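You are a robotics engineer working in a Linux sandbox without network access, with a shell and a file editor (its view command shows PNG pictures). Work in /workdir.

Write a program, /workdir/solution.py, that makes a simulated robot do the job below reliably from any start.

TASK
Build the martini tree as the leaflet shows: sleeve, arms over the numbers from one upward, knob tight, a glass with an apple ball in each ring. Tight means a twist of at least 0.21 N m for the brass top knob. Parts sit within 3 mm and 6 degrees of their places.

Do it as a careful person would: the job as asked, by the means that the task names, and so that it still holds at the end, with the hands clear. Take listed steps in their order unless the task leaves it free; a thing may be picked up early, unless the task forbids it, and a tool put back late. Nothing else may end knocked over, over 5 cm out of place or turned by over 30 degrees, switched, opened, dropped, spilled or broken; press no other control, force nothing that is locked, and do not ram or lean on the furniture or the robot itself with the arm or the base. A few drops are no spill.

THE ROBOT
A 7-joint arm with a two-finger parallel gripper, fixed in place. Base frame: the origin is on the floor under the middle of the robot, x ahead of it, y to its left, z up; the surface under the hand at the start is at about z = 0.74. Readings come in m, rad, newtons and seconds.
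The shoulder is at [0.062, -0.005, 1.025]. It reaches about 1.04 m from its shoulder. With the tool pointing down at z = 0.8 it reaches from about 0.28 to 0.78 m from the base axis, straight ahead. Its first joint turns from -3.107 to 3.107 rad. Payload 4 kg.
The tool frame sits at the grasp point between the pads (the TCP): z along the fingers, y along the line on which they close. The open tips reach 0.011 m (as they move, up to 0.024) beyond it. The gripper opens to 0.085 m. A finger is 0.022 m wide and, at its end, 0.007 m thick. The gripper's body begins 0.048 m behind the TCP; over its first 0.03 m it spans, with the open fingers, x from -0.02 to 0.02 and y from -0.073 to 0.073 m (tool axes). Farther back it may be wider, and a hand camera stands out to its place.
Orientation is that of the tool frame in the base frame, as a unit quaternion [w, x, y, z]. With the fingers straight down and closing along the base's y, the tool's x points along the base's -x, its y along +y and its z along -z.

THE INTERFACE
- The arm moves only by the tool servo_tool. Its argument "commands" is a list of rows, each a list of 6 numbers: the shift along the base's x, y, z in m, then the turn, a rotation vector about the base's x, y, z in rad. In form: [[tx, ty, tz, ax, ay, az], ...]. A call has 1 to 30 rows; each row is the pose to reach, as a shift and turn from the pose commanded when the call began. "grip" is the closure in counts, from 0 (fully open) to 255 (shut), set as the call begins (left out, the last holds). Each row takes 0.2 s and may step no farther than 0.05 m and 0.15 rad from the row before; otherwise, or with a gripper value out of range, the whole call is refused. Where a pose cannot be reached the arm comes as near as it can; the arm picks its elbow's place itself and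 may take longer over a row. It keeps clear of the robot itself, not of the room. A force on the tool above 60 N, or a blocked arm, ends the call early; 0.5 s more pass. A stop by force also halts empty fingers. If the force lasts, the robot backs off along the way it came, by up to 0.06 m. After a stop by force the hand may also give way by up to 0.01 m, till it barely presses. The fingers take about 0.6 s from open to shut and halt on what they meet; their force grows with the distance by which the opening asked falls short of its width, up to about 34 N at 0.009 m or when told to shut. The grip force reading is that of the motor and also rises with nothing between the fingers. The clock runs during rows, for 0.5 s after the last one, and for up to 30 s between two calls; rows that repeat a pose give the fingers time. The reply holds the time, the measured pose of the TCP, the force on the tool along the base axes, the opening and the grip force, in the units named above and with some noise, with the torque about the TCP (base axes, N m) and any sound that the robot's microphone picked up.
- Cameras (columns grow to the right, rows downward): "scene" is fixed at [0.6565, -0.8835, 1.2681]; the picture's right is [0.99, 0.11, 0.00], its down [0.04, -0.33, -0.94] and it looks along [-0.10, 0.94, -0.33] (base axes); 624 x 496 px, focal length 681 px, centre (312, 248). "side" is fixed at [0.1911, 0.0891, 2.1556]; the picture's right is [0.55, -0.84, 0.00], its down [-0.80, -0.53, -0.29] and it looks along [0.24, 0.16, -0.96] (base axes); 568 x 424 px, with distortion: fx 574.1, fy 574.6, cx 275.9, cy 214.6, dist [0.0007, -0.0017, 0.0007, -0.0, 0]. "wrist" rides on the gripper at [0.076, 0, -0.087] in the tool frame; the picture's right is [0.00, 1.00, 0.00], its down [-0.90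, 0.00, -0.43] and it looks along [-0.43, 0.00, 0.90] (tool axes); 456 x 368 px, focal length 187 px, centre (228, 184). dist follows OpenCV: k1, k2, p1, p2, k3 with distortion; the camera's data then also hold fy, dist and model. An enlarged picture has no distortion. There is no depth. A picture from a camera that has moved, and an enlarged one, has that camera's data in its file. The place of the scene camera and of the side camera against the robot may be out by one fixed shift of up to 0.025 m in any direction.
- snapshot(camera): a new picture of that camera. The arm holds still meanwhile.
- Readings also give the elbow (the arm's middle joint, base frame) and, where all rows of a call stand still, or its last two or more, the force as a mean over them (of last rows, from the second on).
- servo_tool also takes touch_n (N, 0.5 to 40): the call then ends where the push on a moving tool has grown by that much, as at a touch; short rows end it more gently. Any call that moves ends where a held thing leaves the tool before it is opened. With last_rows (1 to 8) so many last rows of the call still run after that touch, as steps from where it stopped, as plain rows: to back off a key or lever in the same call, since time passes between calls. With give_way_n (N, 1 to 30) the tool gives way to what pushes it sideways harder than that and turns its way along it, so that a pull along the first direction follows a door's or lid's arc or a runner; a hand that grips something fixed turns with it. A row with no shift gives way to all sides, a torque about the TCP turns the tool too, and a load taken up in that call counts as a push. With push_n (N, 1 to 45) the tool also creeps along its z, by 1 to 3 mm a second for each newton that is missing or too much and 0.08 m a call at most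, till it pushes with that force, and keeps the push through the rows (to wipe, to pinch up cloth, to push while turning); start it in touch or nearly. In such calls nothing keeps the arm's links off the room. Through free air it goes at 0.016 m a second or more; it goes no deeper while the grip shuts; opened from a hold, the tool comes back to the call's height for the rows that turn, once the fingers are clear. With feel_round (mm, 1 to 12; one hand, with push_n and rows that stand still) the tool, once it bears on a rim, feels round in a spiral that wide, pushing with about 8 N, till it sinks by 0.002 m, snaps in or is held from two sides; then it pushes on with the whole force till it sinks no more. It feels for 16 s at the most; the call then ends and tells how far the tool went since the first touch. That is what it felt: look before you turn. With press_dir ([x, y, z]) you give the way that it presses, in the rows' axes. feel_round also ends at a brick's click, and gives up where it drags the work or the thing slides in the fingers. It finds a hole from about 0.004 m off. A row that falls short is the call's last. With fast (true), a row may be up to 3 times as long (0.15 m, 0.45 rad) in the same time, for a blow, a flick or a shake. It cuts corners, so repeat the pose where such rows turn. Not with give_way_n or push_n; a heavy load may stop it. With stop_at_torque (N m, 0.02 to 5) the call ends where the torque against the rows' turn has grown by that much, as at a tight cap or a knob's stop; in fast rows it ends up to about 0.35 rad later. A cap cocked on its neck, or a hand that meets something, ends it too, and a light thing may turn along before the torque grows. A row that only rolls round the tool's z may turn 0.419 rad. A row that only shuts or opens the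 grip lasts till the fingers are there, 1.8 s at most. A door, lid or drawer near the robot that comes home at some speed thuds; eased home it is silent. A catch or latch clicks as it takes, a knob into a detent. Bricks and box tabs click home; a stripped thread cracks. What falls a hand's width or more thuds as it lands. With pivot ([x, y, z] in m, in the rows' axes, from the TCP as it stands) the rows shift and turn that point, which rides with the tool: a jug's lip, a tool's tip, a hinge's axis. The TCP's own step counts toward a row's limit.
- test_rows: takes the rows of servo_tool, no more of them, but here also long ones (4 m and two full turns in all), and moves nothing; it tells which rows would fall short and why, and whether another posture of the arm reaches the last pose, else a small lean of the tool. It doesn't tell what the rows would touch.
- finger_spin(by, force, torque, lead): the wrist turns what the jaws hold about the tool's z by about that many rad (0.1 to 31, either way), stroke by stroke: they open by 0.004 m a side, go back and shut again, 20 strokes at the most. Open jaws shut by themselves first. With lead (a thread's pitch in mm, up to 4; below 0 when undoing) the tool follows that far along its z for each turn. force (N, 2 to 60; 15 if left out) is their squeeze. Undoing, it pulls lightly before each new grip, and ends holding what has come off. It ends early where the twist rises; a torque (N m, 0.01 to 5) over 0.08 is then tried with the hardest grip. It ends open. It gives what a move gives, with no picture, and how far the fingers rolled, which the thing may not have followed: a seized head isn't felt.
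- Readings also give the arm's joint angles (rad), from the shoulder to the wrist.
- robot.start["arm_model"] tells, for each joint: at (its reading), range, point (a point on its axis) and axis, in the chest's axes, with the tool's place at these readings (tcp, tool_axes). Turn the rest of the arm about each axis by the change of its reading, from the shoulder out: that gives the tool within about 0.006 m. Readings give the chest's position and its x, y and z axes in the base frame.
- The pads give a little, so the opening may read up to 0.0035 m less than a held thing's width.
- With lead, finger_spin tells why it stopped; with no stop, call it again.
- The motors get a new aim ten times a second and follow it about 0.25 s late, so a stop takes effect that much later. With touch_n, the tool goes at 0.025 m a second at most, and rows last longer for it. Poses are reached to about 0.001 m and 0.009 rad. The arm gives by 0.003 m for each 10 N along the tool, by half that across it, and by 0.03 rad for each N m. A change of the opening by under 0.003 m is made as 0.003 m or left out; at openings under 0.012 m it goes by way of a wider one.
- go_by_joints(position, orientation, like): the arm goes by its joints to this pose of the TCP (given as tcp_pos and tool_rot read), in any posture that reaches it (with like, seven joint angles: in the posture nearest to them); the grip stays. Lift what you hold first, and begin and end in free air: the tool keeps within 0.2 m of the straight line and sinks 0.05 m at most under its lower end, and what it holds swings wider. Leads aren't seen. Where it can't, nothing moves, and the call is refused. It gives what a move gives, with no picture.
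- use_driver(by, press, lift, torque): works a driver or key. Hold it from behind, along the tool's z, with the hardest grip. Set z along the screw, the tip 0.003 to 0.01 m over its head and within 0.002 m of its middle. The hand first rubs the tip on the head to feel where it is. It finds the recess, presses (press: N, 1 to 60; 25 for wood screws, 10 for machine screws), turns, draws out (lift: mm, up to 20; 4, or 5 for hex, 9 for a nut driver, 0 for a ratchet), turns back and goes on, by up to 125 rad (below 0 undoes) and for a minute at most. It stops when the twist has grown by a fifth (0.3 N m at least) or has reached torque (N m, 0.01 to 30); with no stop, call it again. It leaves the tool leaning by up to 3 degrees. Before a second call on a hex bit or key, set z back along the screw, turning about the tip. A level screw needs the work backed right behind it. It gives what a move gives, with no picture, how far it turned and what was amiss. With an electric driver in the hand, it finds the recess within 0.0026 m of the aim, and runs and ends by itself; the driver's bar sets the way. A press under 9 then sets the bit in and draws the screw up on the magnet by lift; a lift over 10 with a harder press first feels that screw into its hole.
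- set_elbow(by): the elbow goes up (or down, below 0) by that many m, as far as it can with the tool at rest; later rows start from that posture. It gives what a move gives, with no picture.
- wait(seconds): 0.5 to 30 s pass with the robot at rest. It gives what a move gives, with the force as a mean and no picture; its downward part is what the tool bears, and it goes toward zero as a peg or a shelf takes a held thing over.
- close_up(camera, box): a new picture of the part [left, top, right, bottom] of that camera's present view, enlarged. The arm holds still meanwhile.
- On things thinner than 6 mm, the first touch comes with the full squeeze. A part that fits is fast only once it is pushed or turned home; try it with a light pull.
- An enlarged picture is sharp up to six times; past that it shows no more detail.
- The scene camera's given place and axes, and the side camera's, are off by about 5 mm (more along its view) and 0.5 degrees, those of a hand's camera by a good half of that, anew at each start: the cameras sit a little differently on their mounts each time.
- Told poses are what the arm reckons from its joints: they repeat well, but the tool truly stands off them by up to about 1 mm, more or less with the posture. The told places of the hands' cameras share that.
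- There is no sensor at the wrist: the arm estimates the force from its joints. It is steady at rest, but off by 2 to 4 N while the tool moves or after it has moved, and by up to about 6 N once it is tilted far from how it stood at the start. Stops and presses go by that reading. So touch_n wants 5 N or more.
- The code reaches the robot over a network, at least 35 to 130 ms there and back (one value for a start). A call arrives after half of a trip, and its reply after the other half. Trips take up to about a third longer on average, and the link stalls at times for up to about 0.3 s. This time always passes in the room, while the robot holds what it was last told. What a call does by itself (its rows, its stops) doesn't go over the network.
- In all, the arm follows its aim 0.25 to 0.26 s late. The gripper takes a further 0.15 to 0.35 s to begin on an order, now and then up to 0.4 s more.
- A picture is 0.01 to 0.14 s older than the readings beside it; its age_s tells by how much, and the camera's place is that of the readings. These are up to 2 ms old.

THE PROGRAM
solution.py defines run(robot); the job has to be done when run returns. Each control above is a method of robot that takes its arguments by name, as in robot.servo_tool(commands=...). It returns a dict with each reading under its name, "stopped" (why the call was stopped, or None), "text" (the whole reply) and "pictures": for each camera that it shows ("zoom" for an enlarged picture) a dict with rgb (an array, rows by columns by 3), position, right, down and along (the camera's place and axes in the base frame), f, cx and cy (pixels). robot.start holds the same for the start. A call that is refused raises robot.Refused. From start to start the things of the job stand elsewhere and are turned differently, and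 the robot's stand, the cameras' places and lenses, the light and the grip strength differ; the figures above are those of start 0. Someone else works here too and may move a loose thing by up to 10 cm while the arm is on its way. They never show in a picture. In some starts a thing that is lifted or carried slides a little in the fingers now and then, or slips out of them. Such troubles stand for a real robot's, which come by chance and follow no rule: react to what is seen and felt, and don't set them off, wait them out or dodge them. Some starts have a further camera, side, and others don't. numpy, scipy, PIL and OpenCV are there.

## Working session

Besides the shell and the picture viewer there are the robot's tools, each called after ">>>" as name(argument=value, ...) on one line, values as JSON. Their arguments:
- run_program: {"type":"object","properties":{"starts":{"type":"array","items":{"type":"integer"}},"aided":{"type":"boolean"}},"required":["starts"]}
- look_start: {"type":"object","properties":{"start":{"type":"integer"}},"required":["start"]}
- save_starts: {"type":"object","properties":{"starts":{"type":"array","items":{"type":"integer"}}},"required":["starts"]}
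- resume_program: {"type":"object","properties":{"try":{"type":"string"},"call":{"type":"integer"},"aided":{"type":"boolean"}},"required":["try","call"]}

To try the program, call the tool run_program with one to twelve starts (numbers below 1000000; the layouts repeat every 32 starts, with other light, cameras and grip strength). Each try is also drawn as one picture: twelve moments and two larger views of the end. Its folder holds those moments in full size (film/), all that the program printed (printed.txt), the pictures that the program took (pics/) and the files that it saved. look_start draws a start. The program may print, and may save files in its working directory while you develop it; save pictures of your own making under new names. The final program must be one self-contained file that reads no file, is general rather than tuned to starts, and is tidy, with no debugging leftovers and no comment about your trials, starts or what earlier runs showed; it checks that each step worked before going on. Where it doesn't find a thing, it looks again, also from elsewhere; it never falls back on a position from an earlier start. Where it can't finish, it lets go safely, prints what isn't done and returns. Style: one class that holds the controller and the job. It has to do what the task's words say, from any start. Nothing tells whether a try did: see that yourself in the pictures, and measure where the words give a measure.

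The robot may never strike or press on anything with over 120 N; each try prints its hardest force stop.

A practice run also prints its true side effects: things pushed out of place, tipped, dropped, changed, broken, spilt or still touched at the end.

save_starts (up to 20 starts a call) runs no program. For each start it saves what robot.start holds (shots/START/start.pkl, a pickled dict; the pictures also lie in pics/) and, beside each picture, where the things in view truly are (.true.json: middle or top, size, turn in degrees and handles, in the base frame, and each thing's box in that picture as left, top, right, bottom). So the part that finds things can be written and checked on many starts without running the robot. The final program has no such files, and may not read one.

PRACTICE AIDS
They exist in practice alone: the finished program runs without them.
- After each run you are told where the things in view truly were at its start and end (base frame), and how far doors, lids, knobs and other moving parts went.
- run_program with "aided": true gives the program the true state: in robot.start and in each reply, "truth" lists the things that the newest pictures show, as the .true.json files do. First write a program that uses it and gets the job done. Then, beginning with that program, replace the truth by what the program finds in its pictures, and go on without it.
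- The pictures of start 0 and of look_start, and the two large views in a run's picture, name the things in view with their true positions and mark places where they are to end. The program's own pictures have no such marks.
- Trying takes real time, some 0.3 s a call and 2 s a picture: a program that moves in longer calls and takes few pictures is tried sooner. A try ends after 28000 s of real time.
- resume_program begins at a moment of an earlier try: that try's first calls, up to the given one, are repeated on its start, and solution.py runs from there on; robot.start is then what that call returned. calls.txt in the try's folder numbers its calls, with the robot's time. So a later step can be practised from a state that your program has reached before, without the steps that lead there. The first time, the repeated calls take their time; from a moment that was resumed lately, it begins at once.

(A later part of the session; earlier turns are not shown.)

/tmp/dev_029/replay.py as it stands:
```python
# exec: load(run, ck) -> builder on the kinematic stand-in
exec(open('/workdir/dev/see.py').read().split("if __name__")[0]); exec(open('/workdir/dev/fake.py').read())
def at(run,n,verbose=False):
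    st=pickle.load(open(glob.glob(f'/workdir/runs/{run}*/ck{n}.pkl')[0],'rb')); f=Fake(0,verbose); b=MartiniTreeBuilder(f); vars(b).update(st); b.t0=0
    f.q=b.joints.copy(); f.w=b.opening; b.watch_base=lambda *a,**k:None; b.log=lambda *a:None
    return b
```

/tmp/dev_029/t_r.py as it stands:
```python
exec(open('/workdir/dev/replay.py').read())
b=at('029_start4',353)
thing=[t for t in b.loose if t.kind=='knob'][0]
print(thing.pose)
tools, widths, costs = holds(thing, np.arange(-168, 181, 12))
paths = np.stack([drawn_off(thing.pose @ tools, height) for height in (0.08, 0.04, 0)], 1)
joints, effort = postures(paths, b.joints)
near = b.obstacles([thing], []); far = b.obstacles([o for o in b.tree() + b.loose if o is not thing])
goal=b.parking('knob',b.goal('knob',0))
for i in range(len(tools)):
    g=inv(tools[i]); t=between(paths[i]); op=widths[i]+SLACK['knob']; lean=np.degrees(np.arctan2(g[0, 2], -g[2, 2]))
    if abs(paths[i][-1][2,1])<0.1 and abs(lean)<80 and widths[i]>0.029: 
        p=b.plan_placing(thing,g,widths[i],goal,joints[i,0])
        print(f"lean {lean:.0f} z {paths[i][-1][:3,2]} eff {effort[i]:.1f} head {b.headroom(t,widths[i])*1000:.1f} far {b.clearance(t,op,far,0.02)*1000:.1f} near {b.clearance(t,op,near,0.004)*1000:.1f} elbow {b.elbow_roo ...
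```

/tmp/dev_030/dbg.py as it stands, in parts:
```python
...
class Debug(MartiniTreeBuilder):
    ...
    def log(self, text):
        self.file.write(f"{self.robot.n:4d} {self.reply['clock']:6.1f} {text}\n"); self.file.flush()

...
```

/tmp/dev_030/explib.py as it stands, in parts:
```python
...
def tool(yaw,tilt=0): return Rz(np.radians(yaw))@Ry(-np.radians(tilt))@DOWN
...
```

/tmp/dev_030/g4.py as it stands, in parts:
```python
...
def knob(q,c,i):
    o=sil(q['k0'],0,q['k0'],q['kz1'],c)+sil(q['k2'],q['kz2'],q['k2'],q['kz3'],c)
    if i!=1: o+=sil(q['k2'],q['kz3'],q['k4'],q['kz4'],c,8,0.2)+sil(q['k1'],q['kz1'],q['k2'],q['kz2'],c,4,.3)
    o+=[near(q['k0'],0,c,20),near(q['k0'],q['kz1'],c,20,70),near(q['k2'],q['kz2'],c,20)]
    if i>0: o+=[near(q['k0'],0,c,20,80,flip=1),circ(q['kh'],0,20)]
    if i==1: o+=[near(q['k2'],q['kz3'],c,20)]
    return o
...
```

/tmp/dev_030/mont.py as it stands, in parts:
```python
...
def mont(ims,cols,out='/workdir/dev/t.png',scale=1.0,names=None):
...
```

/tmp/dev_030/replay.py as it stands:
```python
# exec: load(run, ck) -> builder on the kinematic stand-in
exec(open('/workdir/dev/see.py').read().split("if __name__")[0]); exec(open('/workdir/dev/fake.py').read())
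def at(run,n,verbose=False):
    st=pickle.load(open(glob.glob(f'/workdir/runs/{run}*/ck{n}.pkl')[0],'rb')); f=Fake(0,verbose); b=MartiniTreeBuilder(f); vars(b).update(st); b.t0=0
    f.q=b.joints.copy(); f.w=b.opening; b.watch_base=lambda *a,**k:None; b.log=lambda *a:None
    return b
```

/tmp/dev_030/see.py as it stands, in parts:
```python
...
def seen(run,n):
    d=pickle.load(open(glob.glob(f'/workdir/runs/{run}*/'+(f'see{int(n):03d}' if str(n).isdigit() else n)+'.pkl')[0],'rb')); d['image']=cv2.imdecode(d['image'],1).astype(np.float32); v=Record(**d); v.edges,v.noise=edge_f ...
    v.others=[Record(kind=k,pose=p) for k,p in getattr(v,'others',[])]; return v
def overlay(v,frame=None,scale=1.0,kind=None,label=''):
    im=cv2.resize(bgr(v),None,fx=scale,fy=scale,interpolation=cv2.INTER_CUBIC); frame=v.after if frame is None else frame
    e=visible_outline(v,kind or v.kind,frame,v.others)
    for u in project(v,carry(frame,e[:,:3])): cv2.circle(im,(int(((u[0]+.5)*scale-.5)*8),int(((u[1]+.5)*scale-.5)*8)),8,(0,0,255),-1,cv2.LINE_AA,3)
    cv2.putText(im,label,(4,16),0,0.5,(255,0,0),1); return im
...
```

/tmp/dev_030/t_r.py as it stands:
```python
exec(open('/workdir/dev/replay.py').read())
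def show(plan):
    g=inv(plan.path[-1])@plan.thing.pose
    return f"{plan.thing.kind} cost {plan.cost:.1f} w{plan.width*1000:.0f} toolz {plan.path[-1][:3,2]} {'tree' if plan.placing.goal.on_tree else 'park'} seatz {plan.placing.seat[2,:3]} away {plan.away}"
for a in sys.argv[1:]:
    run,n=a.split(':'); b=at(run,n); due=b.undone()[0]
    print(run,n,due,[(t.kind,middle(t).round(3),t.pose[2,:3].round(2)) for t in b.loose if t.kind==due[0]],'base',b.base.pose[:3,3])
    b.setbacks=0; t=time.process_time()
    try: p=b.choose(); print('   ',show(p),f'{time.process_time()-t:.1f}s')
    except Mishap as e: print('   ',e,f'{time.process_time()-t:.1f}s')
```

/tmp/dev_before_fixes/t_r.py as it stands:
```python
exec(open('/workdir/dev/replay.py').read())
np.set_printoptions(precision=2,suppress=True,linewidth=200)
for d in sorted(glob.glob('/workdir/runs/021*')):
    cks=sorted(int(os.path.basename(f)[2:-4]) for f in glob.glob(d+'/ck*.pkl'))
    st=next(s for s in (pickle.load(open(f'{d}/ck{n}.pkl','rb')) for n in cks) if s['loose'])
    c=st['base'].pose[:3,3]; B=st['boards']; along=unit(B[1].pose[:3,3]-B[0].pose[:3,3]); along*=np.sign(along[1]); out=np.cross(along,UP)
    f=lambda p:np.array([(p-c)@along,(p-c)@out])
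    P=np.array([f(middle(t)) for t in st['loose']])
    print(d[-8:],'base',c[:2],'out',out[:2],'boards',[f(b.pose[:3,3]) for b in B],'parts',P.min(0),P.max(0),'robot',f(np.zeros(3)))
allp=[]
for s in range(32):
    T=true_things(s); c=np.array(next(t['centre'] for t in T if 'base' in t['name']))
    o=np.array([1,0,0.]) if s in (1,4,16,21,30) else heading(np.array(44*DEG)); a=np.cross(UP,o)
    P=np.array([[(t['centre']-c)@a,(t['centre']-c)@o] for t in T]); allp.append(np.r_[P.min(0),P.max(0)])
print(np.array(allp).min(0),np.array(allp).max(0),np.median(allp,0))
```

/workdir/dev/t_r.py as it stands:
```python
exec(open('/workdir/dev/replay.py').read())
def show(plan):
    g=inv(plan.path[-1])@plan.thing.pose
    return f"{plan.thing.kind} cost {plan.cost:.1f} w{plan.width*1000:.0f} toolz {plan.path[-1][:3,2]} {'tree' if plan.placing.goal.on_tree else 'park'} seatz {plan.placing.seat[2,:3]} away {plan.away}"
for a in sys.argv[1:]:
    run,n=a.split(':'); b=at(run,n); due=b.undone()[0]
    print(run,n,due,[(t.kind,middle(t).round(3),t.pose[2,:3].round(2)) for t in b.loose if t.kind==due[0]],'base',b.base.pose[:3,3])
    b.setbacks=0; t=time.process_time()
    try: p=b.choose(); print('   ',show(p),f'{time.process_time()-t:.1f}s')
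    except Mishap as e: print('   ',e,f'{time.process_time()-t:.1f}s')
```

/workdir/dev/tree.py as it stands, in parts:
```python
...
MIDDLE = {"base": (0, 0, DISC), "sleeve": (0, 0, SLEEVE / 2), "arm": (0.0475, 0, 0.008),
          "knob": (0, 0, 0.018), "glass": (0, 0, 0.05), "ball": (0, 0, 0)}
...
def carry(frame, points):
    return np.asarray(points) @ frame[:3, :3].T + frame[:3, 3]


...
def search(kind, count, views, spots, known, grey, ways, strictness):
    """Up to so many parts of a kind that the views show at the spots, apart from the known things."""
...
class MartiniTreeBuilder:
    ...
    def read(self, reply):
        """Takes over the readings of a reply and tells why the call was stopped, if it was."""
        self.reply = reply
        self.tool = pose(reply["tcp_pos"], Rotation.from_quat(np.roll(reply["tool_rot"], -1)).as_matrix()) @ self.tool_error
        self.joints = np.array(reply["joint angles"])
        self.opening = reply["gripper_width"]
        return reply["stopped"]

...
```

View /workdir/dev/t.png

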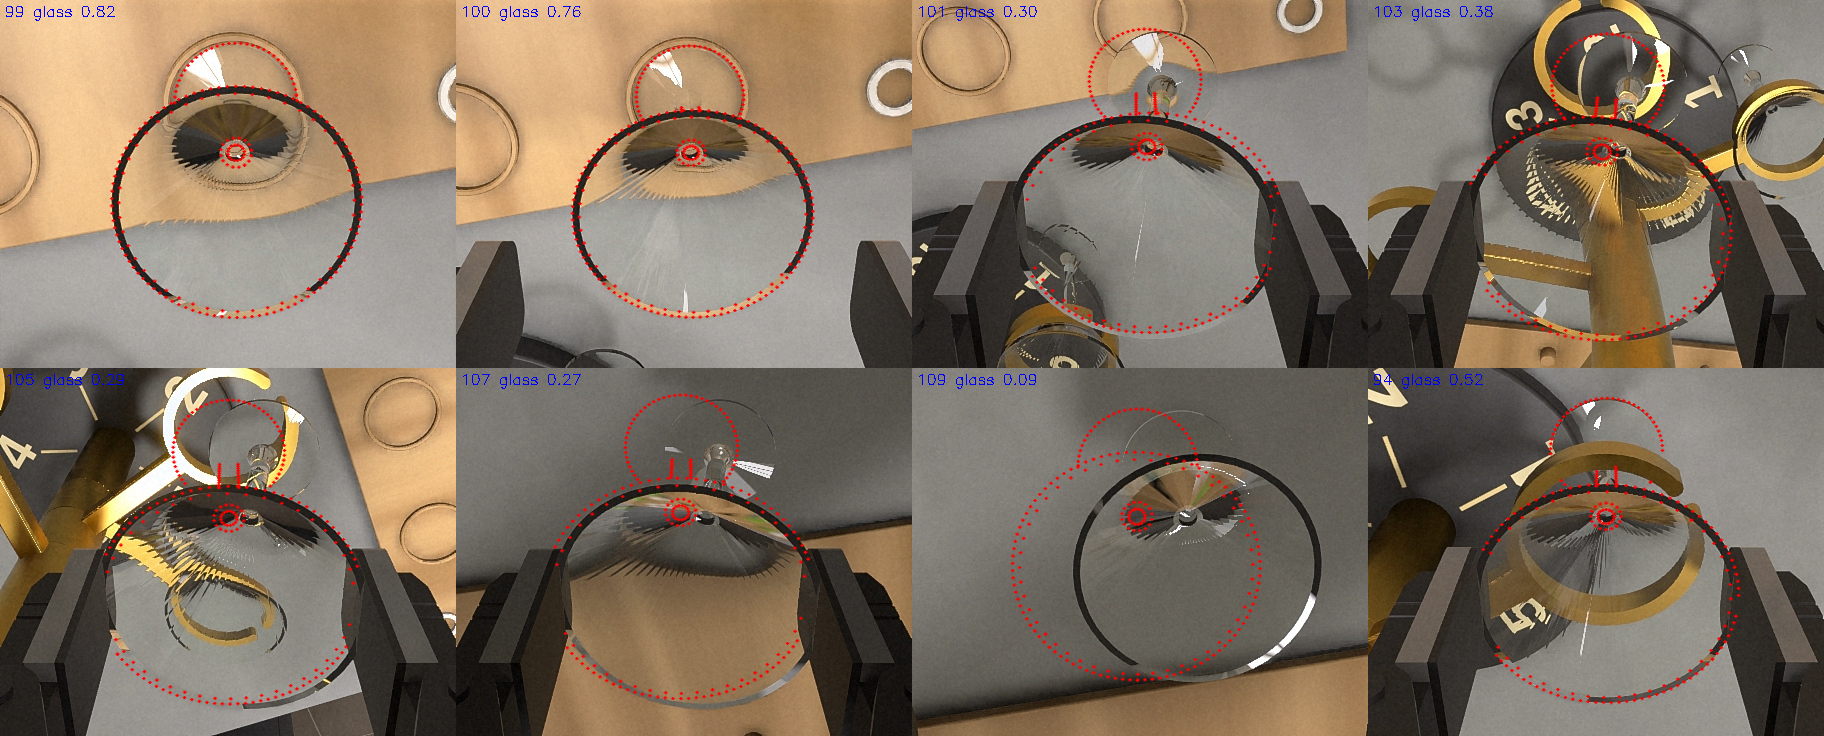

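```bash
cd /workdir; export OMP_NUM_THREADS=1; grep -h "SEE.*knob" runs/030_start4/log.txt | cut -c1-130 | head -24; cat > dev/t_a.py <<'EOF'
exec(open('/workdir/dev/see.py').read().split("if __name__")[0])
import re
L=[]
for r in ('030_start4','029_start10','029_start4'):
    for l in open(f'/workdir/runs/{r}/log.txt'):
        m=re.search(r'SEE (\d+) knob.* tilt (\S+)',l)
        if m and float(m.group(2))>60 and 'NOT' not in l: L.append((r,int(m.group(1))))
vs=[(r,n,seen(r,n)) for r,n in L]
def ang(v): e=carry(inv(v.after),v.camera[:3,3])-MIDDLE['knob']; return np.degrees(np.arccos(e[2]/norm(e)))
vs.sort(key=lambda x:ang(x[2])); vs=[vs[i] for i in np.linspace(0,len(vs)-1,6).astype(int)]
mont([overlay(v,scale=1.35,label=f'{r[4:]} {n} {v.score:.2f} view {ang(v):.0f}') for r,n,v in vs],3)
EOF
python dev/t_a.py
```

```text
  89  126.4 SEE 1 knob 0.59  d[-0.3  0.2 -0.5] r[0.  0.  1.2] at[522.9  66.5 771.3] tilt 145.8
 147  215.5 SEE 15 knob 0.77  d[ 0.5  0.3 -0. ] r[0.7 0.6 0.1] at[523.5  66.6 771.1] tilt 144.9
 150  219.1 SEE 16 knob 0.74  d[-0.3  0.2  0.3] r[0.2 0.2 0.2] at[523.3  66.8 771.3] tilt 144.7
 154  224.7 SEE 17 knob(held) 0.73  d[-1.2 -0.6 -0.1] r[-0.9 -0.8  0.9] at[530.7  71.3 848.6] tilt 145.8
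 161  234.4 SEE 18 knob(held) 0.74  d[-0.1  0.1 -0.3] r[-0. -0. -0.] at[421.3 389.  814.9] tilt 90.1
 165  241.1 SEE 19 knob 0.76  d[-1.   0.1 -0.5] r[-2.3 -1.2 -0.1] at[421.2 389.3 754.8] tilt 92.7
 339  494.1 SEE 62 knob 0.53  d[ 0.1 -0.4  0. ] r[0.3 0.2 0.1] at[421.3 388.9 754.6] tilt 92.3
 342  497.9 SEE 63 knob 0.56  d[-0.1 -0.1  0.7] r[0.3 0.2 0.1] at[421.3 388.9 755.2] tilt 92.0
 346  503.5 SEE 64 knob(held) 0.63  d[-2.  -1.7 -0.9] r[-0.6 -0.3 -1.3] at[418.8 387.1 834.3] tilt 92.6
 352  542.5 SEE 65 knob(held) 0.64  d[-0.4 -1.2 -0.2] r[-0.1  0.1  0.1] at[ 593.6 -182.   814.7] tilt 89.9
 356  549.2 SEE 66 knob 0.64  d[ 2.1  0.2 -0.7] r[-0.8  0.5  0.1] at[ 595.5 -180.4  753.4] tilt 90.8
 367  597.0 SEE 67 knob 0.68  d[-0.5 -0.2 -0.2] r[-0.3  0.1 -0.1] at[ 595.  -180.6  753.2] tilt 91.1
 370  600.6 SEE 68 knob 0.68  d[0.7 0.6 1.5] r[-0.1  0.1 -0.3] at[ 595.6 -179.9  754.8] tilt 91.2
 374  606.3 SEE 69 knob(held) 0.76  d[-1.5  0.5 -0.1] r[-1.   0.5  0.3] at[ 594.2 -180.6  835.4] tilt 92.3
 379  615.4 SEE 70 knob(held) 0.74  d[-0.1 -0.1  0.8] r[-1.9 -0.2  0.2] at[442.9 384.1 800.5] tilt 1.9
 383  622.2 SEE 71 knob 0.73  d[ 0.   0.5 -1.2] r[ 1.3 -0.1 -0.4] at[442.4 385.1 738.6] tilt 1.5
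 390  627.9 SEE 72 knob 0.66  d[ 0.2 -0.3 -1.2] r[-1.2  0.2  0. ] at[442.6 384.5 737.4] tilt 0.3
 393  631.4 SEE 73 knob 0.63  d[-0.   0.2  0.4] r[-0.7  0.1  0. ] at[442.5 384.5 737.8] tilt 0.5
 397  636.9 SEE 74 knob(held) 0.69  d[-0.9  0.3  0.5] r[-1.2 -0.3  0.2] at[440.8 384.5 817.6] tilt 1.5
 401  641.0 SEE 75 knob(held) 0.65  d[-0.1 -1.1 -0.2] r[-0.7 -0.1 -0. ] at[ 534.3   52.9 1006.8] tilt 0.7
 405  643.8 SEE 77 knob(held) 0.57  d[0.1 0.1 0.2] r[ 0.7 -0.4 -0.1] at[ 492.2  -14.6 1008. ] tilt 0.9
 407  645.9 SEE 78 knob(held) 0.58  d[ 0.1 -0.3 -0.1] r[-0.1  0.2 -0.1] at[492.3 -15.1 981.4] tilt 0.4
 427  944.3 SEE 85 knob 0.60  d[-0.1  0.1 -0.2] r[0. 0. 0.] at[492.8 -14.7 965.1] tilt 0.1
 427  944.3 SEE 86 knob 0.58  d[ 0.1 -0.1 -2.7] r[-0.   0.1  0.1] at[493.  -14.9 966.6] tilt 0.2
```

View /workdir/dev/t.png

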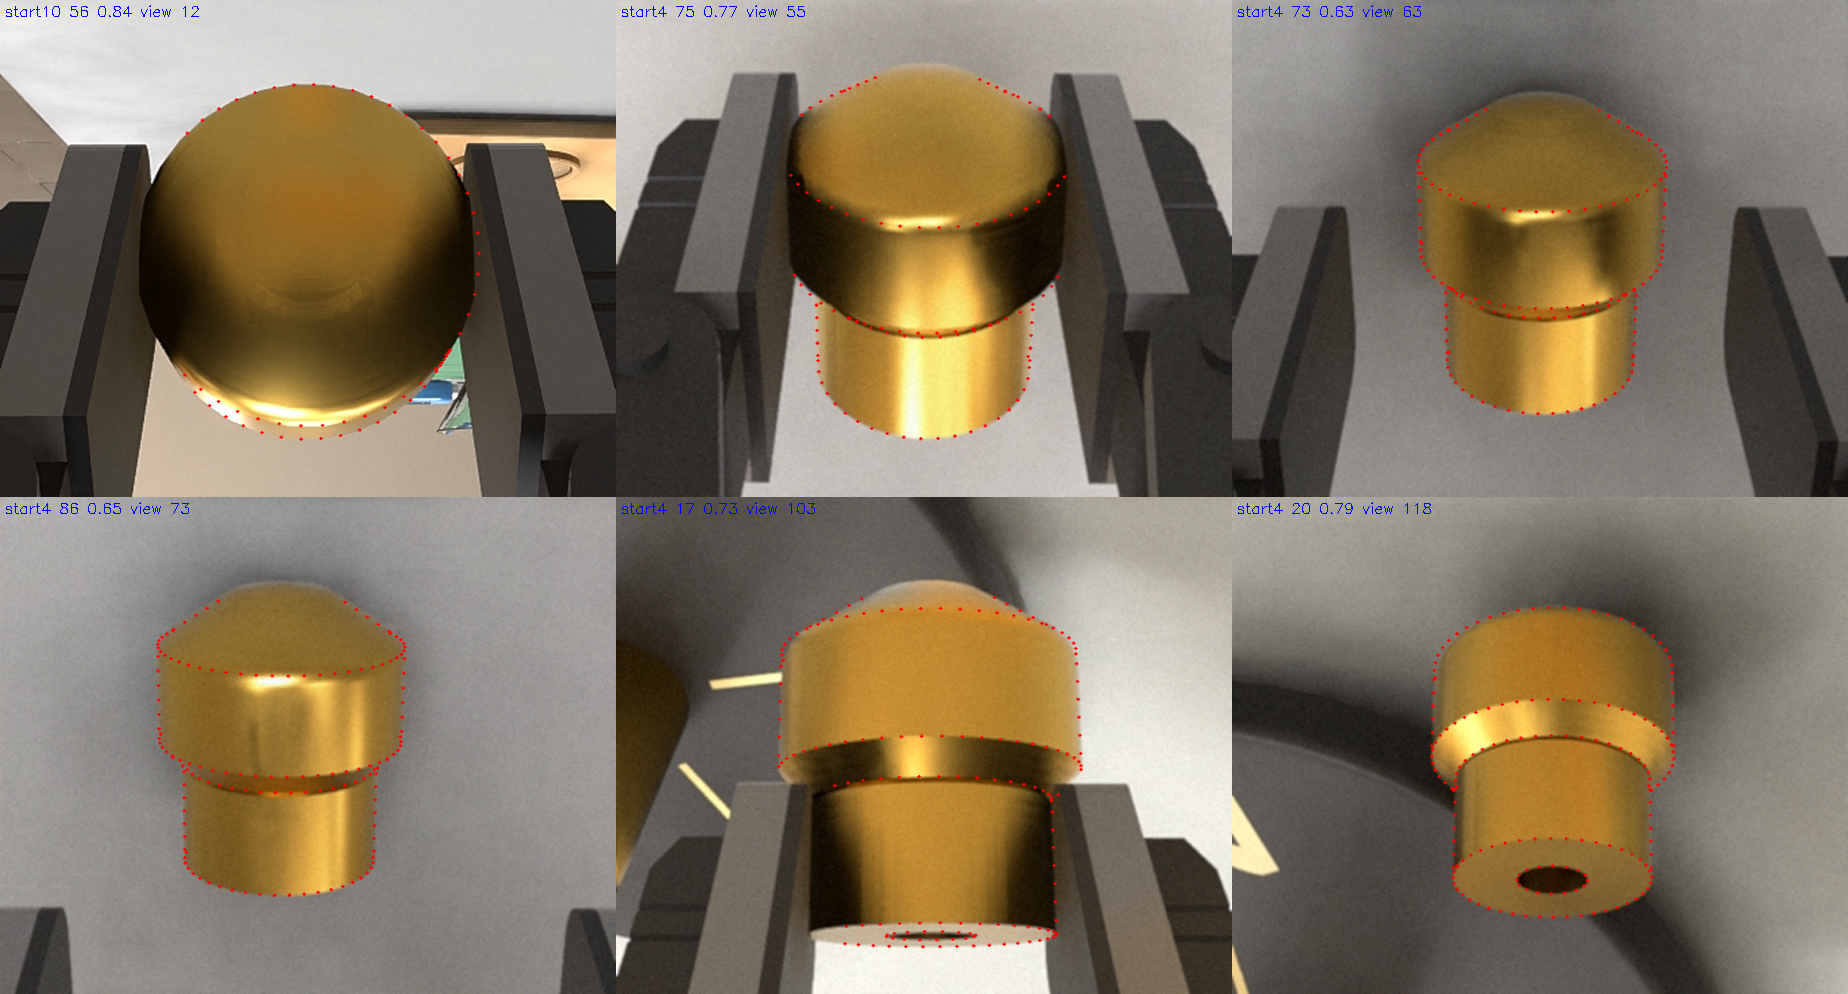

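```bash
cd /workdir; export OMP_NUM_THREADS=1; grep "SEE.*ball" runs/030_start22/log.txt | awk '{print $1,$4,$6,$(NF-4),$(NF-3),$(NF-2)}' | tr '\n' ';' | cut -c1-1500; echo; python dev/t_r.py 030_start22:698; dev/lg 030_start18 556 800 150 | grep -v "CHECKPOINT\|'grip'"
```

```text
460 75 0.75 at[561. 302.1 757.3];492 84 0.73 at[543.6 200.7 757.4];492 85 0.72 at[431.7 141.7 756.7];492 86 0.66 at[500.3 139.7 756.2];524 95 0.72 at[561.3 301.8 756.7];621 131 0.09 at[354.8 361.6 822.8];621 132 0.21 at[435.6 421. 850.7];621 133 0.04 at[404.3 515.4 877.8];621 134 0.36 at[305.2 515.3 906.3];621 135 0.11 at[274.3 420.2 933.9];626 136 0.73 at[543.3 201.5 756.8];626 137 0.71 at[431.2 141.9 757.3];628 138 0.75 at[520.5 103.2 757.1];631 139 0.73 at[520.7 103. 757.7];635 140 0.71 at[520.6 103.2 837.6];639 141 0.74 at[355.3 360.7 890.3];644 143 0.74 at[354.4 361.3 821.1];651 144 0.76 at[561.1 302.7 756.1];653 145 0.76 at[543.5 200.4 756.8];656 146 0.76 at[543.4 199.9 757.2];660 147 0.73 at[544.7 198. 836.9];665 148 0.73 at[436.2 420.9 918.9];670 150 0.73 at[435.6 420.2 849.1];678 151 0.77 at[500.3 140.6 756.2];680 152 0.77 at[431.5 141.8 757.2];683 153 0.77 at[431.3 141.7 757.4];687 154 0.72 at[431.4 141.3 839.9];693 155 0.68 514.2 949. ];698 157 0.72 at[404.5 515.1 876.6];713 169 0.60 at[354.7 361.3 822.4];713 170 0.77 at[435.7 421.1 850.2];713 171 0.67 515.6 877. ];713 172 0.18 at[305. 515.2 906.7];713 173 0.12 at[274.3 420. 933.9];784 174 0.76 at[561.5 302. 757.3];787 175 0.77 at[561.2 301.7 757.6];791 176 0.73 at[563.6 299.6 839.7];797 177 0.70 at[305.5 514.8 979.4];802 179 0.70 at[305.4 515.3 905.6];812 180 0.77 at[500.5 140.5 757.2];815 181 0.77 at[500.6 140.5 757.2];819 182 0.72 at[503.3 141.7 836.9];826 183 0.70 274.9 419.1 1001.9];831 185 0.75 at[274.5 420.1

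030_start22 698 ('ball', 3) [('ball', array([0.56, 0.3 , 0.76]), array([-0.01, -0.02,  1.  ])), ('ball', array([0.5 , 0.14, 0.76]), array([ 0.01, -0.03,  1.  ]))] base [0.35 0.45 0.74]
    found no ball that can be gripped 1.3s
 556 1073.6 sv [ 2. -1.7 -22.3 2.4 -3.3 -2.6] {'touch_n': 6} -> p[ 369.6 315.1 1014.9] F[-0.3 -0.2 0.8] w55.1/20
 557 1076.1 SEE 113 glass(held) 0.76 d[-0.2 -0. 0.2] r[-0. -0.1 -0. ] at[370.3 314.5 917.3] tilt 0.4
 558 1076.1 sv [ 0.3 0.1 -19. -1.5 2.5 1.7] {'touch_n': 5} -> p[370. 314.9 995.9] F[-0.3 1.5 1.1] w55.1/20
 559 1078.7 sv [ -0. 0.2 -45.9 -1.9 1.2 0.9] {'touch_n': 5} -> p[370.2 314.8 950.1] F[ 0. 1.2 -0.1] w55.1/21
 560 1081.4 SEE 114 glass(held) 0.62 d[ 0.1 0.1 -0.1] r[-0. -0. 0.] at[370.6 313.7 852.5] tilt 0.1
 561 1081.4 sv [ -0.2 0.1 -11.8 0.2 0.1 -0.9] {'touch_n': 5} -> p[369.8 316.2 940.2] F[1.2 0.6 2.9] w55.1/20 STOP row 4: 
 563 1084.6 sv [-0.6 -0.6 70. 0. 0. 0. ] {} -> p[ 369.3 315.3 1010.2] F[ 0.2 -0.3 0.4] w68.1/0
 564 1086.6 SEE 115 glass 0.82 d[-0.1 0. 1.5] r[-0.1 0.2 -0. ] at[370. 314.3 842.3] tilt 0.2
 564 1086.6 PICK glass at [682.8 556.9 765.5] cost 7.8 lean 60 to park
 574 1098.2 SEE 116 glass 0.01 NOT THERE d[0. 0. 0.] r[0. 0. 0.] at[649.4 594.1 764. ] tilt 88.3
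 574 1098.2 MISHAP the glass is not where it was
 576 1099.8 sv [ 0. 0. -0.1 0. 0. 0. ] {'touch_n': 20} -> p[636.6 535.2 851.6] F[0.4 1.1 0.8] w17.7/0
 589 1127.2 SEE 117 base 0.86 d[ 0.1 0.2 -0.4] r[ 0. -0. -0.] at[451.9 331.2 739.8] tilt 0.1
 589 1127.2 SEE 118 arm 0.71 d[ 1.5 -2.3 -0.5] r[ 0. -0. 2.3] at[453.3 330.1 822.8] tilt 0.0
 589 1127.2 SEE 119 arm 0.53 d[ 1.5 -2.8 0.8] r[ 0. -0. 2.2] at[452.9 330.5 851.2] tilt 0.2
 589 1127.2 SEE 120 arm 0.66 d[-0.7 1.1 0.1] r[ 0. -0. 0.] at[451.5 332.4 879.2] tilt 0.5
 589 1127.2 SEE 121 arm 0.66 d[-1.5 0.6 0.3] r[-0. 0. 0.2] at[451.9 332.1 905.9] tilt 0.1
 589 1127.2 SEE 122 arm 0.82 d[-0.2 -0. -0. ] r[-0.5 0. 0. ] at[452.3 332.6 934.6] tilt 0.1
 589 1127.2 SEE 123 glass 0.66 d[ 2. -0.2 1.9] r[ 0.8 -2.9 0.2] at[534.5 297.2 759.7] tilt 3.8
 589 1127.2 SEE 124 glass 0.69 d[-0.6 -0. 0. ] r[-0.7 -0.6 0.1] at[509. 394.6 785.2] tilt 1.0
 589 1127.2 SEE 125 glass 0.73 d[-1. -0. 1.] r[0.1 0.8 0. ] at[408.3 405.5 814.2] tilt 0.9
 589 1127.2 SEE 126 glass 0.66 d[-0.2 0.3 0.3] r[-0.2 -0.7 0. ] at[370.5 314.6 842.2] tilt 0.8
 589 1127.2 SEE 127 glass 0.24 NOT THERE d[0. 0. 0.] r[0. 0. 0.] at[443.4 248. 869.7] tilt 0.1
 652 1190.4 STOCK 6 g0.58[823. 104. 764.]<82 b0.78[542. -50. 751.]<0 b0.78[607. 94. 759.]<0 b0.74[523. 6. 759.]<0 b0.74[551. 43. 759.]<0 b0.69[599. -5
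 652 1190.4 MEND glass 0 tilt 3.8
 660 1212.7 SEE 128 glass 0.65 d[-0.4 0.5 -0.8] r[-0.5 1.4 -0.3] at[532.8 297.3 758.8] tilt 2.3
 661 1212.7 sv [ 0.5 1.6 -55.8 -7. 23.4 -0.4] {'touch_n': 8} -> p[529.3 298.4 881. ] F[0.8 0.3 2.4] w68.1/0
 663 1216.4 SEE 129 glass 0.69 d[-1.2 -0.5 -0.5] r[-0.5 1.5 -0.7] at[530.3 296.3 758.3] tilt 0.8
 664 1216.4 sv [ 0.2 -0.3 -25.4 -9. 27.6 -0.3] {'touch_n': 8} -> p[529.6 298.3 855.9] F[-0.8 -0.4 1.9] w68.4/0
 666 1220.8 sv [ 2.9 1.4 11.7 6.7 11.4 -509.9] {'touch_n': 5} -> p[532.8 299.3 867.9] F[-0.1 1.8 0. ] w55.6/21
 667 1223.0 SEE 130 glass(held) 0.58 d[-0.5 -1.4 -0. ] r[-0.9 0.6 -0.1] at[530.5 295.1 769.8] tilt 1.4
 668 1223.0 sv [ 0.1 0.5 -11.9 17.5 -11.3 1.4] {'touch_n': 5} -> p[531.2 299.5 858.6] F[-1.7 0.9 0.6] w55.6/20 STOP row 4: 
 668 1224.8 MISHAP the glass does not sink into the ring
 670 1225.9 sv [ -1.3 -3.9 78.5 -20.3 -60.6 508.9] {'touch_n': 20} -> p[529. 296.1 933. ] F[ -1.4 1.4 -10.5] w55.6/20
 674 1232.3 SEE 131 glass(held) 0.38 d[-0.9 0.9 -2. ] r[0.3 1.6 0.2] at[527.2 299.5 852.3] tilt 1.9
 674 1232.3 SEE 132 glass(held) 0.54 d[-5.8 2.2 -3.8] r[ 1. 5.6 -10.4] at[519. 301.8 850.7] tilt 5.8
 674 1232.3 MISHAP the glass has slid in the fingers
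 676 1235.9 sv [0. 0.1 0. 0. 0. 0. ] {'touch_n': 20} -> p[529.9 300.2 952.5] F[ -2.6 0.4 -10.8] w55.6/20
 680 1239.5 SEE 133 glass(held) 0.64 d[-1.3 -0. 0.3] r[0.7 1.2 0.1] at[527.5 299.8 854.4] tilt 1.9
 681 1239.5 SEE 134 arm 0.05 NOT THERE d[0. 0. 0.] r[0. 0. 0.] at[453.3 330.1 822.8] tilt 0.0
 681 1239.5 MISHAP the ring is not where it was
 683 1241.4 sv [-0. -0. 0. -0.1 2. -0. ] {'touch_n': 20} -> p[531.6 300.1 956.5] F[ -3.8 0. -11.5] w55.6/20
 684 1242.4 sv [ 0. 0. 164.3 1.5 -1.3 0.1] {'touch_n': 10} -> p[ 534.1 299. 1003.3] F[0.7 0.3 0.1] w55.6/20 STOP row 3: 
 719 1292.7 BASE score 0.40 numbers 0.77 [ 0. 72. 144. 216. 288.]
 725 1300.6 SEE 135 glass(held) 0.45 d[-2.7 0.4 -3. ] r[-0.1 2.3 0.5] at[ -2.4 533.2 797. ] tilt 2.4
 725 1300.6 SEE 136 glass(held) 0.55 d[-7. 1.1 -0.5] r[ 1.9 6.1 13. ] at[-10.2 535. 799.8] tilt 6.5
 726 1300.6 sv [ 1.1 -0. -60.1 -36.5 -108.5 -222.7] {'touch_n': 6} -> p[ 0.7 531.9 842.3] F[0. 0.9 0.9] w55.1/19
 728 1306.8 sv [-3.5 -3.8 70.2 -3.5 -3.4 2.6] {} -> p[ -2.3 527.8 912.1] F[-0.5 0. -1.8] w68.1/0
 729 1308.8 SEE 137 glass 0.75 d[0.2 0.2 0.2] r[-0.3 -0.1 -0. ] at[ 2.8 532.2 739.8] tilt 0.6
 741 1330.3 SEE 138 base 0.86 d[ 0.7 0.5 -0.1] r[ 0. -0. -0.] at[475.2 319.7 739.9] tilt 0.0
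 741 1330.3 SEE 139 arm 0.82 d[-1.8 0.7 0.3] r[-0. -0.1 -1.9] at[475. 319.2 823.2] tilt 0.0
 741 1330.3 SEE 140 arm 0.48 NOT THERE d[0. 0. 0.] r[0. 0. 0.] at[476.4 318.8 851.3] tilt 0.2
 741 1330.3 SEE 141 arm 0.59 d[0.4 0.2 0.4] r[ 0. -0.1 0.3] at[475.5 320.9 879.7] tilt 0.4
 741 1330.3 SEE 142 arm 0.63 d[-0.2 -0.9 0.4] r[-0.1 0.1 -0.2] at[475.4 319.5 906.4] tilt 0.1
 741 1330.3 SEE 143 arm 0.78 d[-0.5 -0.8 0.4] r[-0.1 0.1 -0.4] at[475.6 320.1 935.1] tilt 0.2
 741 1330.3 SEE 144 glass 0.68 d[ 0.5 -1.7 -0.8] r[0.2 0.8 0.1] at[532.1 381.5 784.4] tilt 0.7
 741 1330.3 SEE 145 glass 0.68 d[-0.2 0.7 0.9] r[ 1.4 -0.2 -0. ] at[431.7 395.8 815.4] tilt 1.7
 741 1330.3 SEE 146 glass 0.66 d[-2.5 0.6 0.4] r[ 0.8 2.2 -0.1] at[389.8 304.2 842.9] tilt 1.7
 741 1330.3 SEE 147 glass 0.22 NOT THERE d[0. 0. 0.] r[0. 0. 0.] at[552.4 284. 758.1] tilt 0.0
 741 1330.3 PICK glass at [ 2.5 532.7 789.8] cost 1.1 lean -0 
 748 1351.7 SEE 148 glass 0.76 d[-1.7 -1.8 0.1] r[ 0.6 0.2 -0.4] at[ 1. 530.9 739.9] tilt 0.1
 749 1351.7 sv [ -2.2 -2.7 -55.1 13.7 2.9 -3.4] {'touch_n': 8} -> p[ 2. 531.1 862.1] F[0.6 1.1 2.6] w68.1/0
 751 1355.3 SEE 149 glass 0.61 d[-0.3 0.3 -0.4] r[0.4 0.3 0. ] at[ 0.4 531.5 739.5] tilt 0.4
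 752 1355.3 sv [ -0. -0.2 -25.3 5.5 5.5 2. ] {'touch_n': 8} -> p[ 1.5 530.8 836.6] F[ 0.7 -0.2 0. ] w68.1/0
 754 1359.3 sv [-0.2 0.3 79.7 4.1 -2. 2.4] {} -> p[ 1.6 531.4 916.8] F[-0.3 0. -1. ] w55.6/20
 755 1361.5 SEE 150 glass(held) 0.60 d[-1.3 -1.6 0.1] r[ 0.4 -0.4 -4.1] at[ -0.6 530.7 819.5] tilt 0.8
 761 1372.8 SEE 151 glass(held) 0.73 d[0.7 0.2 0.4] r[-0.1 -0.4 -0.2] at[553.5 284.1 856.2] tilt 0.5
 762 1372.8 SEE 152 arm 0.83 d[-0.4 2.1 0.4] r[-0. -0. -1.9] at[474.6 321.3 823.5] tilt 0.0
 763 1372.8 sv [ -2. -0.6 -20.6 0. 8. 0.3] {'touch_n': 6} -> p[553.1 284.5 932.8] F[0.1 1.6 0.6] w55.6/20
 764 1375.3 SEE 153 glass(held) 0.71 d[ 0. -0.2 0.1] r[-0.1 0. 0. ] at[550.8 282.8 836. ] tilt 0.1
 765 1375.3 sv [ -0.1 0.3 -19.2 0.9 -0.9 0.7] {'touch_n': 5} -> p[552.9 285.5 913.5] F[-0.2 -0.1 0.7] w55.6/20
 766 1377.9 sv [ 0. -0.1 -46. 0.2 -0.3 0.1] {'touch_n': 5} -> p[552.9 285.1 867.7] F[0. 0.4 0.6] w55.6/20
 767 1380.6 SEE 154 glass(held) 0.58 d[ 0.1 -0.2 0.2] r[ 0. -0.1 0. ] at[550.8 283.2 771.1] tilt 0.1
 768 1380.6 sv [ 0.1 0.2 -12.3 0.2 2.1 -0. ] {'touch_n': 5} -> p[553.4 285.6 855.4] F[-1.2 1.6 1.2] w55.6/20
 770 1383.8 sv [ 1.1 0.1 70.2 -0.5 -0.9 -0.1] {} -> p[553.9 285.5 925.5] F[1.1 0.8 0.7] w68.4/0
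 771 1385.8 SEE 155 glass 0.70 d[-0.5 -0.1 -1.3] r[-0.5 0.2 -0. ] at[550.1 283. 757.2] tilt 0.5
 771 1385.8 PICK glass at [823. 104.4 764.2] cost 7.5 lean 120 to park
 779 1392.7 SEE 156 glass 0.64 d[-0.5 1.3 -1.6] r[0.1 0.1 0.1] at[789.1 142.3 755.9] tilt 82.3
 780 1392.7 sv [ -0.7 0.9 -56.5 -0.2 3.6 2.3] {'touch_n': 8} -> p[841.3 85.3 803.4] F[0.3 1.1 1.5] w68.4/0
 782 1396.3 SEE 157 glass 0.61 d[-0.2 0. -0.2] r[0.3 0.3 0.4] at[788.5 142.1 756.1] tilt 82.8
 783 1396.3 sv [ 0.2 0.2 -25.6 4.9 7.3 6.9] {'touch_n': 8} -> p[841.5 85.7 777.3] F[1.8 0.4 2.2] w68.4/0
 785 1401.0 sv [-0.3 0. 79.9 -4.1 1.1 0.5] {} -> p[841.7 85.1 856.6] F[ 1.2 -0.2 -0.3] w54.1/20
 786 1403.2 SEE 158 glass(held) 0.63 d[-1.3 0. -1.1] r[ 0.9 0.8 -1.3] at[787.8 142.3 835.3] tilt 84.2
 791 1422.1 SEE 159 glass(held) 0.68 d[-3.4 -2.6 -2.1] r[ 2.2 3.7 -2.9] at[420.6 113.3 812.5] tilt 79.5
 792 1422.1 sv [ 1.2 2. -60.6 -39.5 -68.4 51.6] {'touch_n': 6} -> p[357.4 157.6 779.6] F[-1. -0.9 1. ] w54.1/20
 794 1426.9 sv [ 34.1 -15.6 58.7 -0.4 -2.4 -0.3] {} -> p[392.4 142. 838.8] F[-1.7 1.4 -1. ] w68.1/0
 795 1428.9 SEE 160 glass 0.78 d[ 0.9 2.1 -0.1] r[ 0.9 1.3 -1. ] at[425.3 119.4 756.7] tilt 82.6
 795 1428.9 PICK glass at [382.8 144.9 763.2] cost 3.4 lean -12 
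 795 1428.9 MISHAP found no free route
 796 1432.7 PICK glass at [382.8 144.9 763.2] cost 3.9 lean -12 
```

```bash
cd /workdir; export OMP_NUM_THREADS=1; grep -h "PICK knob\|MISHAP\|MEND" runs/030_start4/log.txt | cut -c1-120; dev/lg 030_start4 352 360 200; cat > dev/truth.py <<'EOF'
import sys,glob,json,numpy as np
for d in sorted(glob.glob(f'/workdir/runs/{sys.argv[1]}*')):
    L=[l for l in open(d+'/log.txt') if ' TRUTH ' in l]
    if L:
        T=json.loads(L[0].split('TRUTH ')[1]); print(d[-9:],'glass tilts',[t[3] for t in T if t[0]=='glass'],'arm',[t[3] for t in T if t[0]=='arm'])
EOF
python dev/truth.py 030; grep -h "SEE.* glass [0-9]" runs/030_start{4,7}/log.txt | awk '$NF>2.5 && $NF<30' | cut -c1-130
```

```text
 139  205.2 PICK knob at [516.6  74.4 756.4] cost 8.1 lean 132 to park
 331  465.9 PICK knob at [412.2 404.9 753.9] cost 5.6 lean 120 to park
 356  549.2 PICK knob at [ 604.5 -164.7  753.1] cost 2.7 lean -36 to park
 356  549.2 MISHAP found no free route
 357  559.4 PICK knob at [ 604.5 -164.7  753.1] cost 2.7 lean -36 to park
 357  559.4 MISHAP found no free route
 358  570.1 PICK knob at [ 604.5 -164.7  753.1] cost 3.3 lean -36 to park
 358  570.1 MISHAP found no free route
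 359  579.2 PICK knob at [ 604.5 -164.7  753.1] cost 3.1 lean -24 to park
 383  622.2 PICK knob at [442.3 384.7 756.6] cost 1.2 lean -0 
 412  909.8 MISHAP the knob does not run down the stud
 553 1087.5 MEND knob 0 tilt 0.1
 804 1516.6 MEND glass 1 tilt 3.6
 913 1656.8 MEND glass 1 tilt 3.5
 352 542.5 SEE 65 knob(held) 0.64 d[-0.4 -1.2 -0.2] r[-0.1 0.1 0.1] at[ 593.6 -182. 814.7] tilt 89.9
 353 542.5 sv [ 0.2 1.2 -60.8 -1.2 0.1 -3.5] {'touch_n': 6} -> p[ 603.1 -165.7 774.1] F[ 0.1 -0.9 1.4] w29.7/29
 354 546.0 sv [0. 0. 0. 0. 0. 0.] {'grip': 132} -> p[ 603.3 -165.6 774.5] F[-0.8 -1.1 0.9] w40.8/0
 355 547.2 sv [-17.2 -30.9 60.3 0.8 -0.1 2.4] {} -> p[ 585.8 -196.8 834.6] F[ 0.3 -2. -1.5] w40.8/0
 356 549.2 SEE 66 knob 0.64 d[ 2.1 0.2 -0.7] r[-0.8 0.5 0.1] at[ 595.5 -180.4 753.4] tilt 90.8
 356 549.2 CHECKPOINT ck356 STEP knob 0 
 356 549.2 PICK knob at [ 604.5 -164.7 753.1] cost 2.7 lean -36 to park
 356 549.2 MISHAP found no free route
 357 559.4 CHECKPOINT ck357 STEP knob 0 
 357 559.4 PICK knob at [ 604.5 -164.7 753.1] cost 2.7 lean -36 to park
 357 559.4 MISHAP found no free route
 358 570.1 CHECKPOINT ck358 STEP knob 0 
 358 570.1 PICK knob at [ 604.5 -164.7 753.1] cost 3.3 lean -36 to park
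 358 570.1 MISHAP found no free route
 359 579.2 CHECKPOINT ck359 STEP knob 0 
 359 579.2 PICK knob at [ 604.5 -164.7 753.1] cost 3.1 lean -24 to park
0_start11 glass tilts [0, 0, 0, 1, 0] arm [0, 0, 0, 0, 0]
0_start13 glass tilts [1, 0, 0, 0, 0] arm [0, 0, 0, 0, 0]
0_start15 glass tilts [0, 1, 0, 2, 1] arm [0, 0, 0, 0, 0]
0_start16 glass tilts [0, 0, 1, 2, 0] arm [0, 0, 0, 0, 0]
0_start18 glass tilts [1, 2, 2, 0, 0] arm [0, 0, 0, 0, 0]
0_start19 glass tilts [0, 0, 0, 4, 0] arm [0, 0, 0, 0, 0]
0_start22 glass tilts [0, 0, 0, 1, 0] arm [0, 0, 0, 0, 0]
30_start4 glass tilts [0, 0, 0, 2, 0] arm [0, 0, 0, 0, 0]
30_start7 glass tilts [1, 0, 0, 0, 1] arm [0, 0, 0, 0, 0]
 750 1439.2 SEE 152 glass 0.60  d[0.4 1.4 0.6] r[-1.4 -2.7  0. ] at[460.7  61.7 786.9] tilt 3.0
 800 1510.4 SEE 175 glass 0.48  d[ 0.6 -1.9 -0.9] r[-0.3 -0.6  0.1] at[461.8  59.5 786. ] tilt 3.6
 822 1542.0 SEE 180 glass 0.86  d[-2.2  1.7 -0.3] r[ 0.8  2.6 -0. ] at[454.6  64.3 786.3] tilt 2.8
 913 1656.8 SEE 212 glass 0.65  d[-0.6 -0.2  1.8] r[ 1.   0.3 -1.2] at[454.5  65.5 788.2] tilt 3.5
 921 1680.7 SEE 216 glass 0.71  d[-0.3 -0.7 -1.2] r[-1.3  0.1  1.4] at[454.1  63.6 786.9] tilt 3.2
 924 1684.3 SEE 217 glass 0.67  d[ 0.6  0.  -0. ] r[ 0.1  0.  -0. ] at[454.6  63.7 786.9] tilt 3.2
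 731 1189.7 SEE 176 glass 0.72  d[ 1.8 -1.1 -0. ] r[-2.2 -3.3  1.8] at[539.6 314.6 872.5] tilt 5.0
 738 1210.8 SEE 182 glass 0.88  d[-0.7  0.6 -1.1] r[0.4 0.5 3.3] at[538.6 315.6 871.3] tilt 4.4
 741 1214.6 SEE 183 glass 0.75  d[-0.2  0.3  0.1] r[ 0.1  0.1 -0.3] at[538.3 316.  871.3] tilt 4.2
```

```bash
cd /workdir; export OMP_NUM_THREADS=1; cat > dev/hist.py <<'EOF'
# hist.py RUN x y : all sights of the glass that hangs near x,y (mm)
import sys,re
x,y=map(float,sys.argv[2:4]); step=''
for l in open(f'/workdir/runs/{sys.argv[1]}/log.txt'):
    if 'STEP' in l: step=' '.join(l.split('STEP')[1].split()[:2])
    m=re.search(r'SEE (\d+) (glass\S*) (\S+).* at\[(.*)\] tilt (\S+)',l)
    if m:
        p=[float(v) for v in m.group(4).split()]
        if abs(p[0]-x)<15 and abs(p[1]-y)<15: print(f"{l.split()[0]}/{m.group(1)}({step}{' held'*('held' in m.group(2))}) s{m.group(3)} z{p[2]:.0f} t{m.group(5)}",end='; ')
print()
EOF
python dev/hist.py 030_start7 537 318; python dev/hist.py 030_start4 457 63; grep -o '\["glass[^]]*\], [-0-9.]*, 4' runs/030_start19/log.txt; for p in "549 402" "408 481" "389 383" "508 495" "476 335"; do python dev/hist.py 030_start19 $p; done
```

```text
565/110(glass 4 held) s0.73 z967 t0.1; 568/112(glass 4 held) s0.70 z947 t0.3; 571/113(glass 4 held) s0.75 z882 t0.2; 575/114(glass 4) s0.71 z871 t0.3; 587/125(ball 0) s0.65 z871 t0.2; 715/164(ball 4) s0.45 z872 t1.9; 731/176(end 0) s0.72 z872 t5.0; 738/182(end 0) s0.88 z871 t4.4; 741/183(end 0) s0.75 z871 t4.2; 745/184(end 0 held) s0.47 z883 t3.0; 749/185(end 0) s0.85 z871 t1.1; 761/201(end 0) s0.71 z872 t1.1; 
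634/113(glass 1 held) s0.58 z884 t0.2; 637/115(glass 1 held) s0.61 z864 t0.2; 640/116(glass 1 held) s0.57 z798 t0.2; 644/117(glass 1) s0.70 z786 t0.2; 750/152(ball 0) s0.60 z787 t3.0; 800/175(ball 1) s0.48 z786 t3.6; 811/177(ball 2) s0.83 z786 t0.3; 814/178(ball 2) s0.83 z787 t0.1; 818/179(ball 2 held) s0.55 z798 t1.1; 822/180(ball 2) s0.86 z786 t2.8; 913/212(end 0) s0.65 z788 t3.5; 921/216(end 0) s0.71 z787 t3.2; 924/217(end 0) s0.67 z787 t3.2; 928/218(end 0 held) s0.46 z799 t3.8; 932/219(end 0) s0.71 z787 t1.9; 944/235(end 0) s0.66 z789 t0.4; 
["glass", [0.508, 0.495, 0.913], 44.0, 4
484/114(glass 3 held) s0.71 z939 t0.3; 487/116(glass 3 held) s0.70 z919 t0.2; 490/117(glass 3 held) s0.76 z854 t0.2; 494/118(glass 3) s0.81 z842 t0.4; 560/140(ball 0) s0.67 z842 t0.2; 659/173(ball 3) s0.77 z842 t0.4; 702/190(end 0) s0.73 z842 t0.4; 
371/77(glass 0) s0.24 z758 t0.0; 391/85(glass 0 held) s0.65 z857 t0.3; 394/87(glass 0 held) s0.70 z835 t0.5; 397/88(glass 0 held) s0.60 z770 t0.4; 401/89(glass 0) s0.71 z758 t0.2; 560/137(ball 0) s0.72 z758 t0.6; 580/153(ball 0) s0.75 z758 t0.4; 702/187(end 0) s0.81 z759 t1.0; 
424/96(glass 1 held) s0.68 z883 t0.3; 427/98(glass 1 held) s0.72 z863 t0.1; 430/99(glass 1 held) s0.56 z797 t0.2; 434/100(glass 1) s0.78 z787 t0.3; 560/138(ball 0) s0.73 z788 t0.3; 608/160(ball 1) s0.77 z787 t0.7; 702/188(end 0) s0.78 z788 t0.6; 
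538/127(glass 4 held) s0.85 z969 t1.1; 541/128(glass 4 held) s0.86 z947 t0.2; 544/129(glass 4 held) s0.85 z882 t0.1; 548/130(glass 4) s0.87 z871 t0.4; 560/141(ball 0) s0.70 z871 t0.4; 686/179(ball 4) s0.67 z872 t1.2; 702/191(end 0) s0.75 z871 t3.3; 
454/106(glass 2 held) s0.68 z912 t0.1; 457/108(glass 2 held) s0.68 z891 t0.6; 460/109(glass 2 held) s0.57 z825 t0.2; 464/110(glass 2) s0.83 z814 t0.3; 560/139(ball 0) s0.65 z814 t0.5; 634/167(ball 2) s0.71 z815 t0.7; 702/189(end 0) s0.73 z814 t0.2; 
```

```bash
cd /workdir; export OMP_NUM_THREADS=1; dev/lg 030_start19 680 691; dev/lg 030_start7 709 720; cat > dev/t_a.py <<'EOF'
exec(open('/workdir/dev/see.py').read().split("if __name__")[0])
L=[('030_start19',179),('030_start19',180),('030_start7',164),('030_start7',165),('030_start7',183),('030_start7',185)]
for r,n in L: v=seen(r,n); print(n,v.tool[:3,2],v.tool[:3,1])
mont([overlay(v,scale=1.3,label=f'{r[4:]} {n} {v.kind} {v.score:.2f}') for r,n in L for v in [seen(r,n)]],3)
EOF
python dev/t_a.py
```

```text
 685 1111.4 SEE 178 ball(held) 0.69 d[ 1.4 -0.6 -0.3] r[-0. 0. -0.] at[ 511.3 493.2 1006.4] tilt 14.8
 686 1111.4 SEE 179 glass 0.67 d[-0.2 0.2 0.1] r[0.9 1.1 0. ] at[509.2 494.5 871.5] tilt 1.2
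 687 1111.4 sv [ -1.1 -0.2 -39.4 2.6 -2.1 1.3] {'touch_n': 5} -> p[502.8 488. 987.5] F[-0.7 0.8 2.1] w21.7/17
 688 1114.2 sv [0. 0. 0. 0. 0. 0.] {'grip': 165} -> p[502.8 487.9 987.6] F[-0.4 0.7 1.6] w30.4/0
 689 1115.2 sv [-13.4 -12.8 67.6 -1.8 1.5 -0.9] {} -> p[ 489.9 475.3 1055.7] F[0.3 1.4 0.6] w30.4/0
 690 1117.1 SEE 180 ball 0.77 d[ 0.6 0.9 -0.2] r[ 0. 0. -0.] at[510.5 494.4 934.8] tilt 0.0
 690 1117.1 CHECKPOINT ck690 STEP end 0 
 714 1159.5 SEE 163 ball(held) 0.73 d[ 0.5 -0.4 0.2] r[ 0. -0. -0.] at[ 535.7 320. 1002.4] tilt 0.3
 715 1159.5 SEE 164 glass 0.45 d[-0.6 -1.7 1.1] r[-1.8 0.5 -0.1] at[534.5 317.5 872.4] tilt 1.9
 716 1159.5 sv [ -0.7 0.3 -39.1 -1.9 -3.9 -3.3] {'touch_n': 5} -> p[533.3 320.2 984. ] F[-1.1 -0.9 0.7] w21.8/10
 717 1162.5 sv [0. 0. 0. 0. 0. 0.] {'grip': 165} -> p[533.4 320.2 984.3] F[-1.1 -1. 0.6] w29.9/0
 718 1163.7 sv [-0.3 0.7 69.9 -3.8 -0.9 -3.5] {} -> p[ 533.2 320.9 1054.1] F[-1.5 -1.1 0.6] w29.9/0
 719 1165.7 SEE 165 ball 0.76 d[ 1.2 -0.6 -0.3] r[-0. 0. -0.] at[536.1 318.9 935.5] tilt 0.0
 719 1165.7 CHECKPOINT ck719 STEP end 0 
179 [ 0.188  0.173 -0.967] [ 0.678 -0.735 -0.   ]
180 [ 0.191  0.177 -0.966] [ 0.678 -0.735 -0.001]
164 [-0.004  0.001 -1.   ] [ 0.312 -0.95  -0.003]
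165 [ 0.003 -0.006 -1.   ] [ 0.302 -0.953  0.006]
183 [ 0.046 -0.06  -0.997] [-0.93  -0.366 -0.021]
185 [-0.042  0.001 -0.999] [-0.956 -0.291  0.04 ]
```

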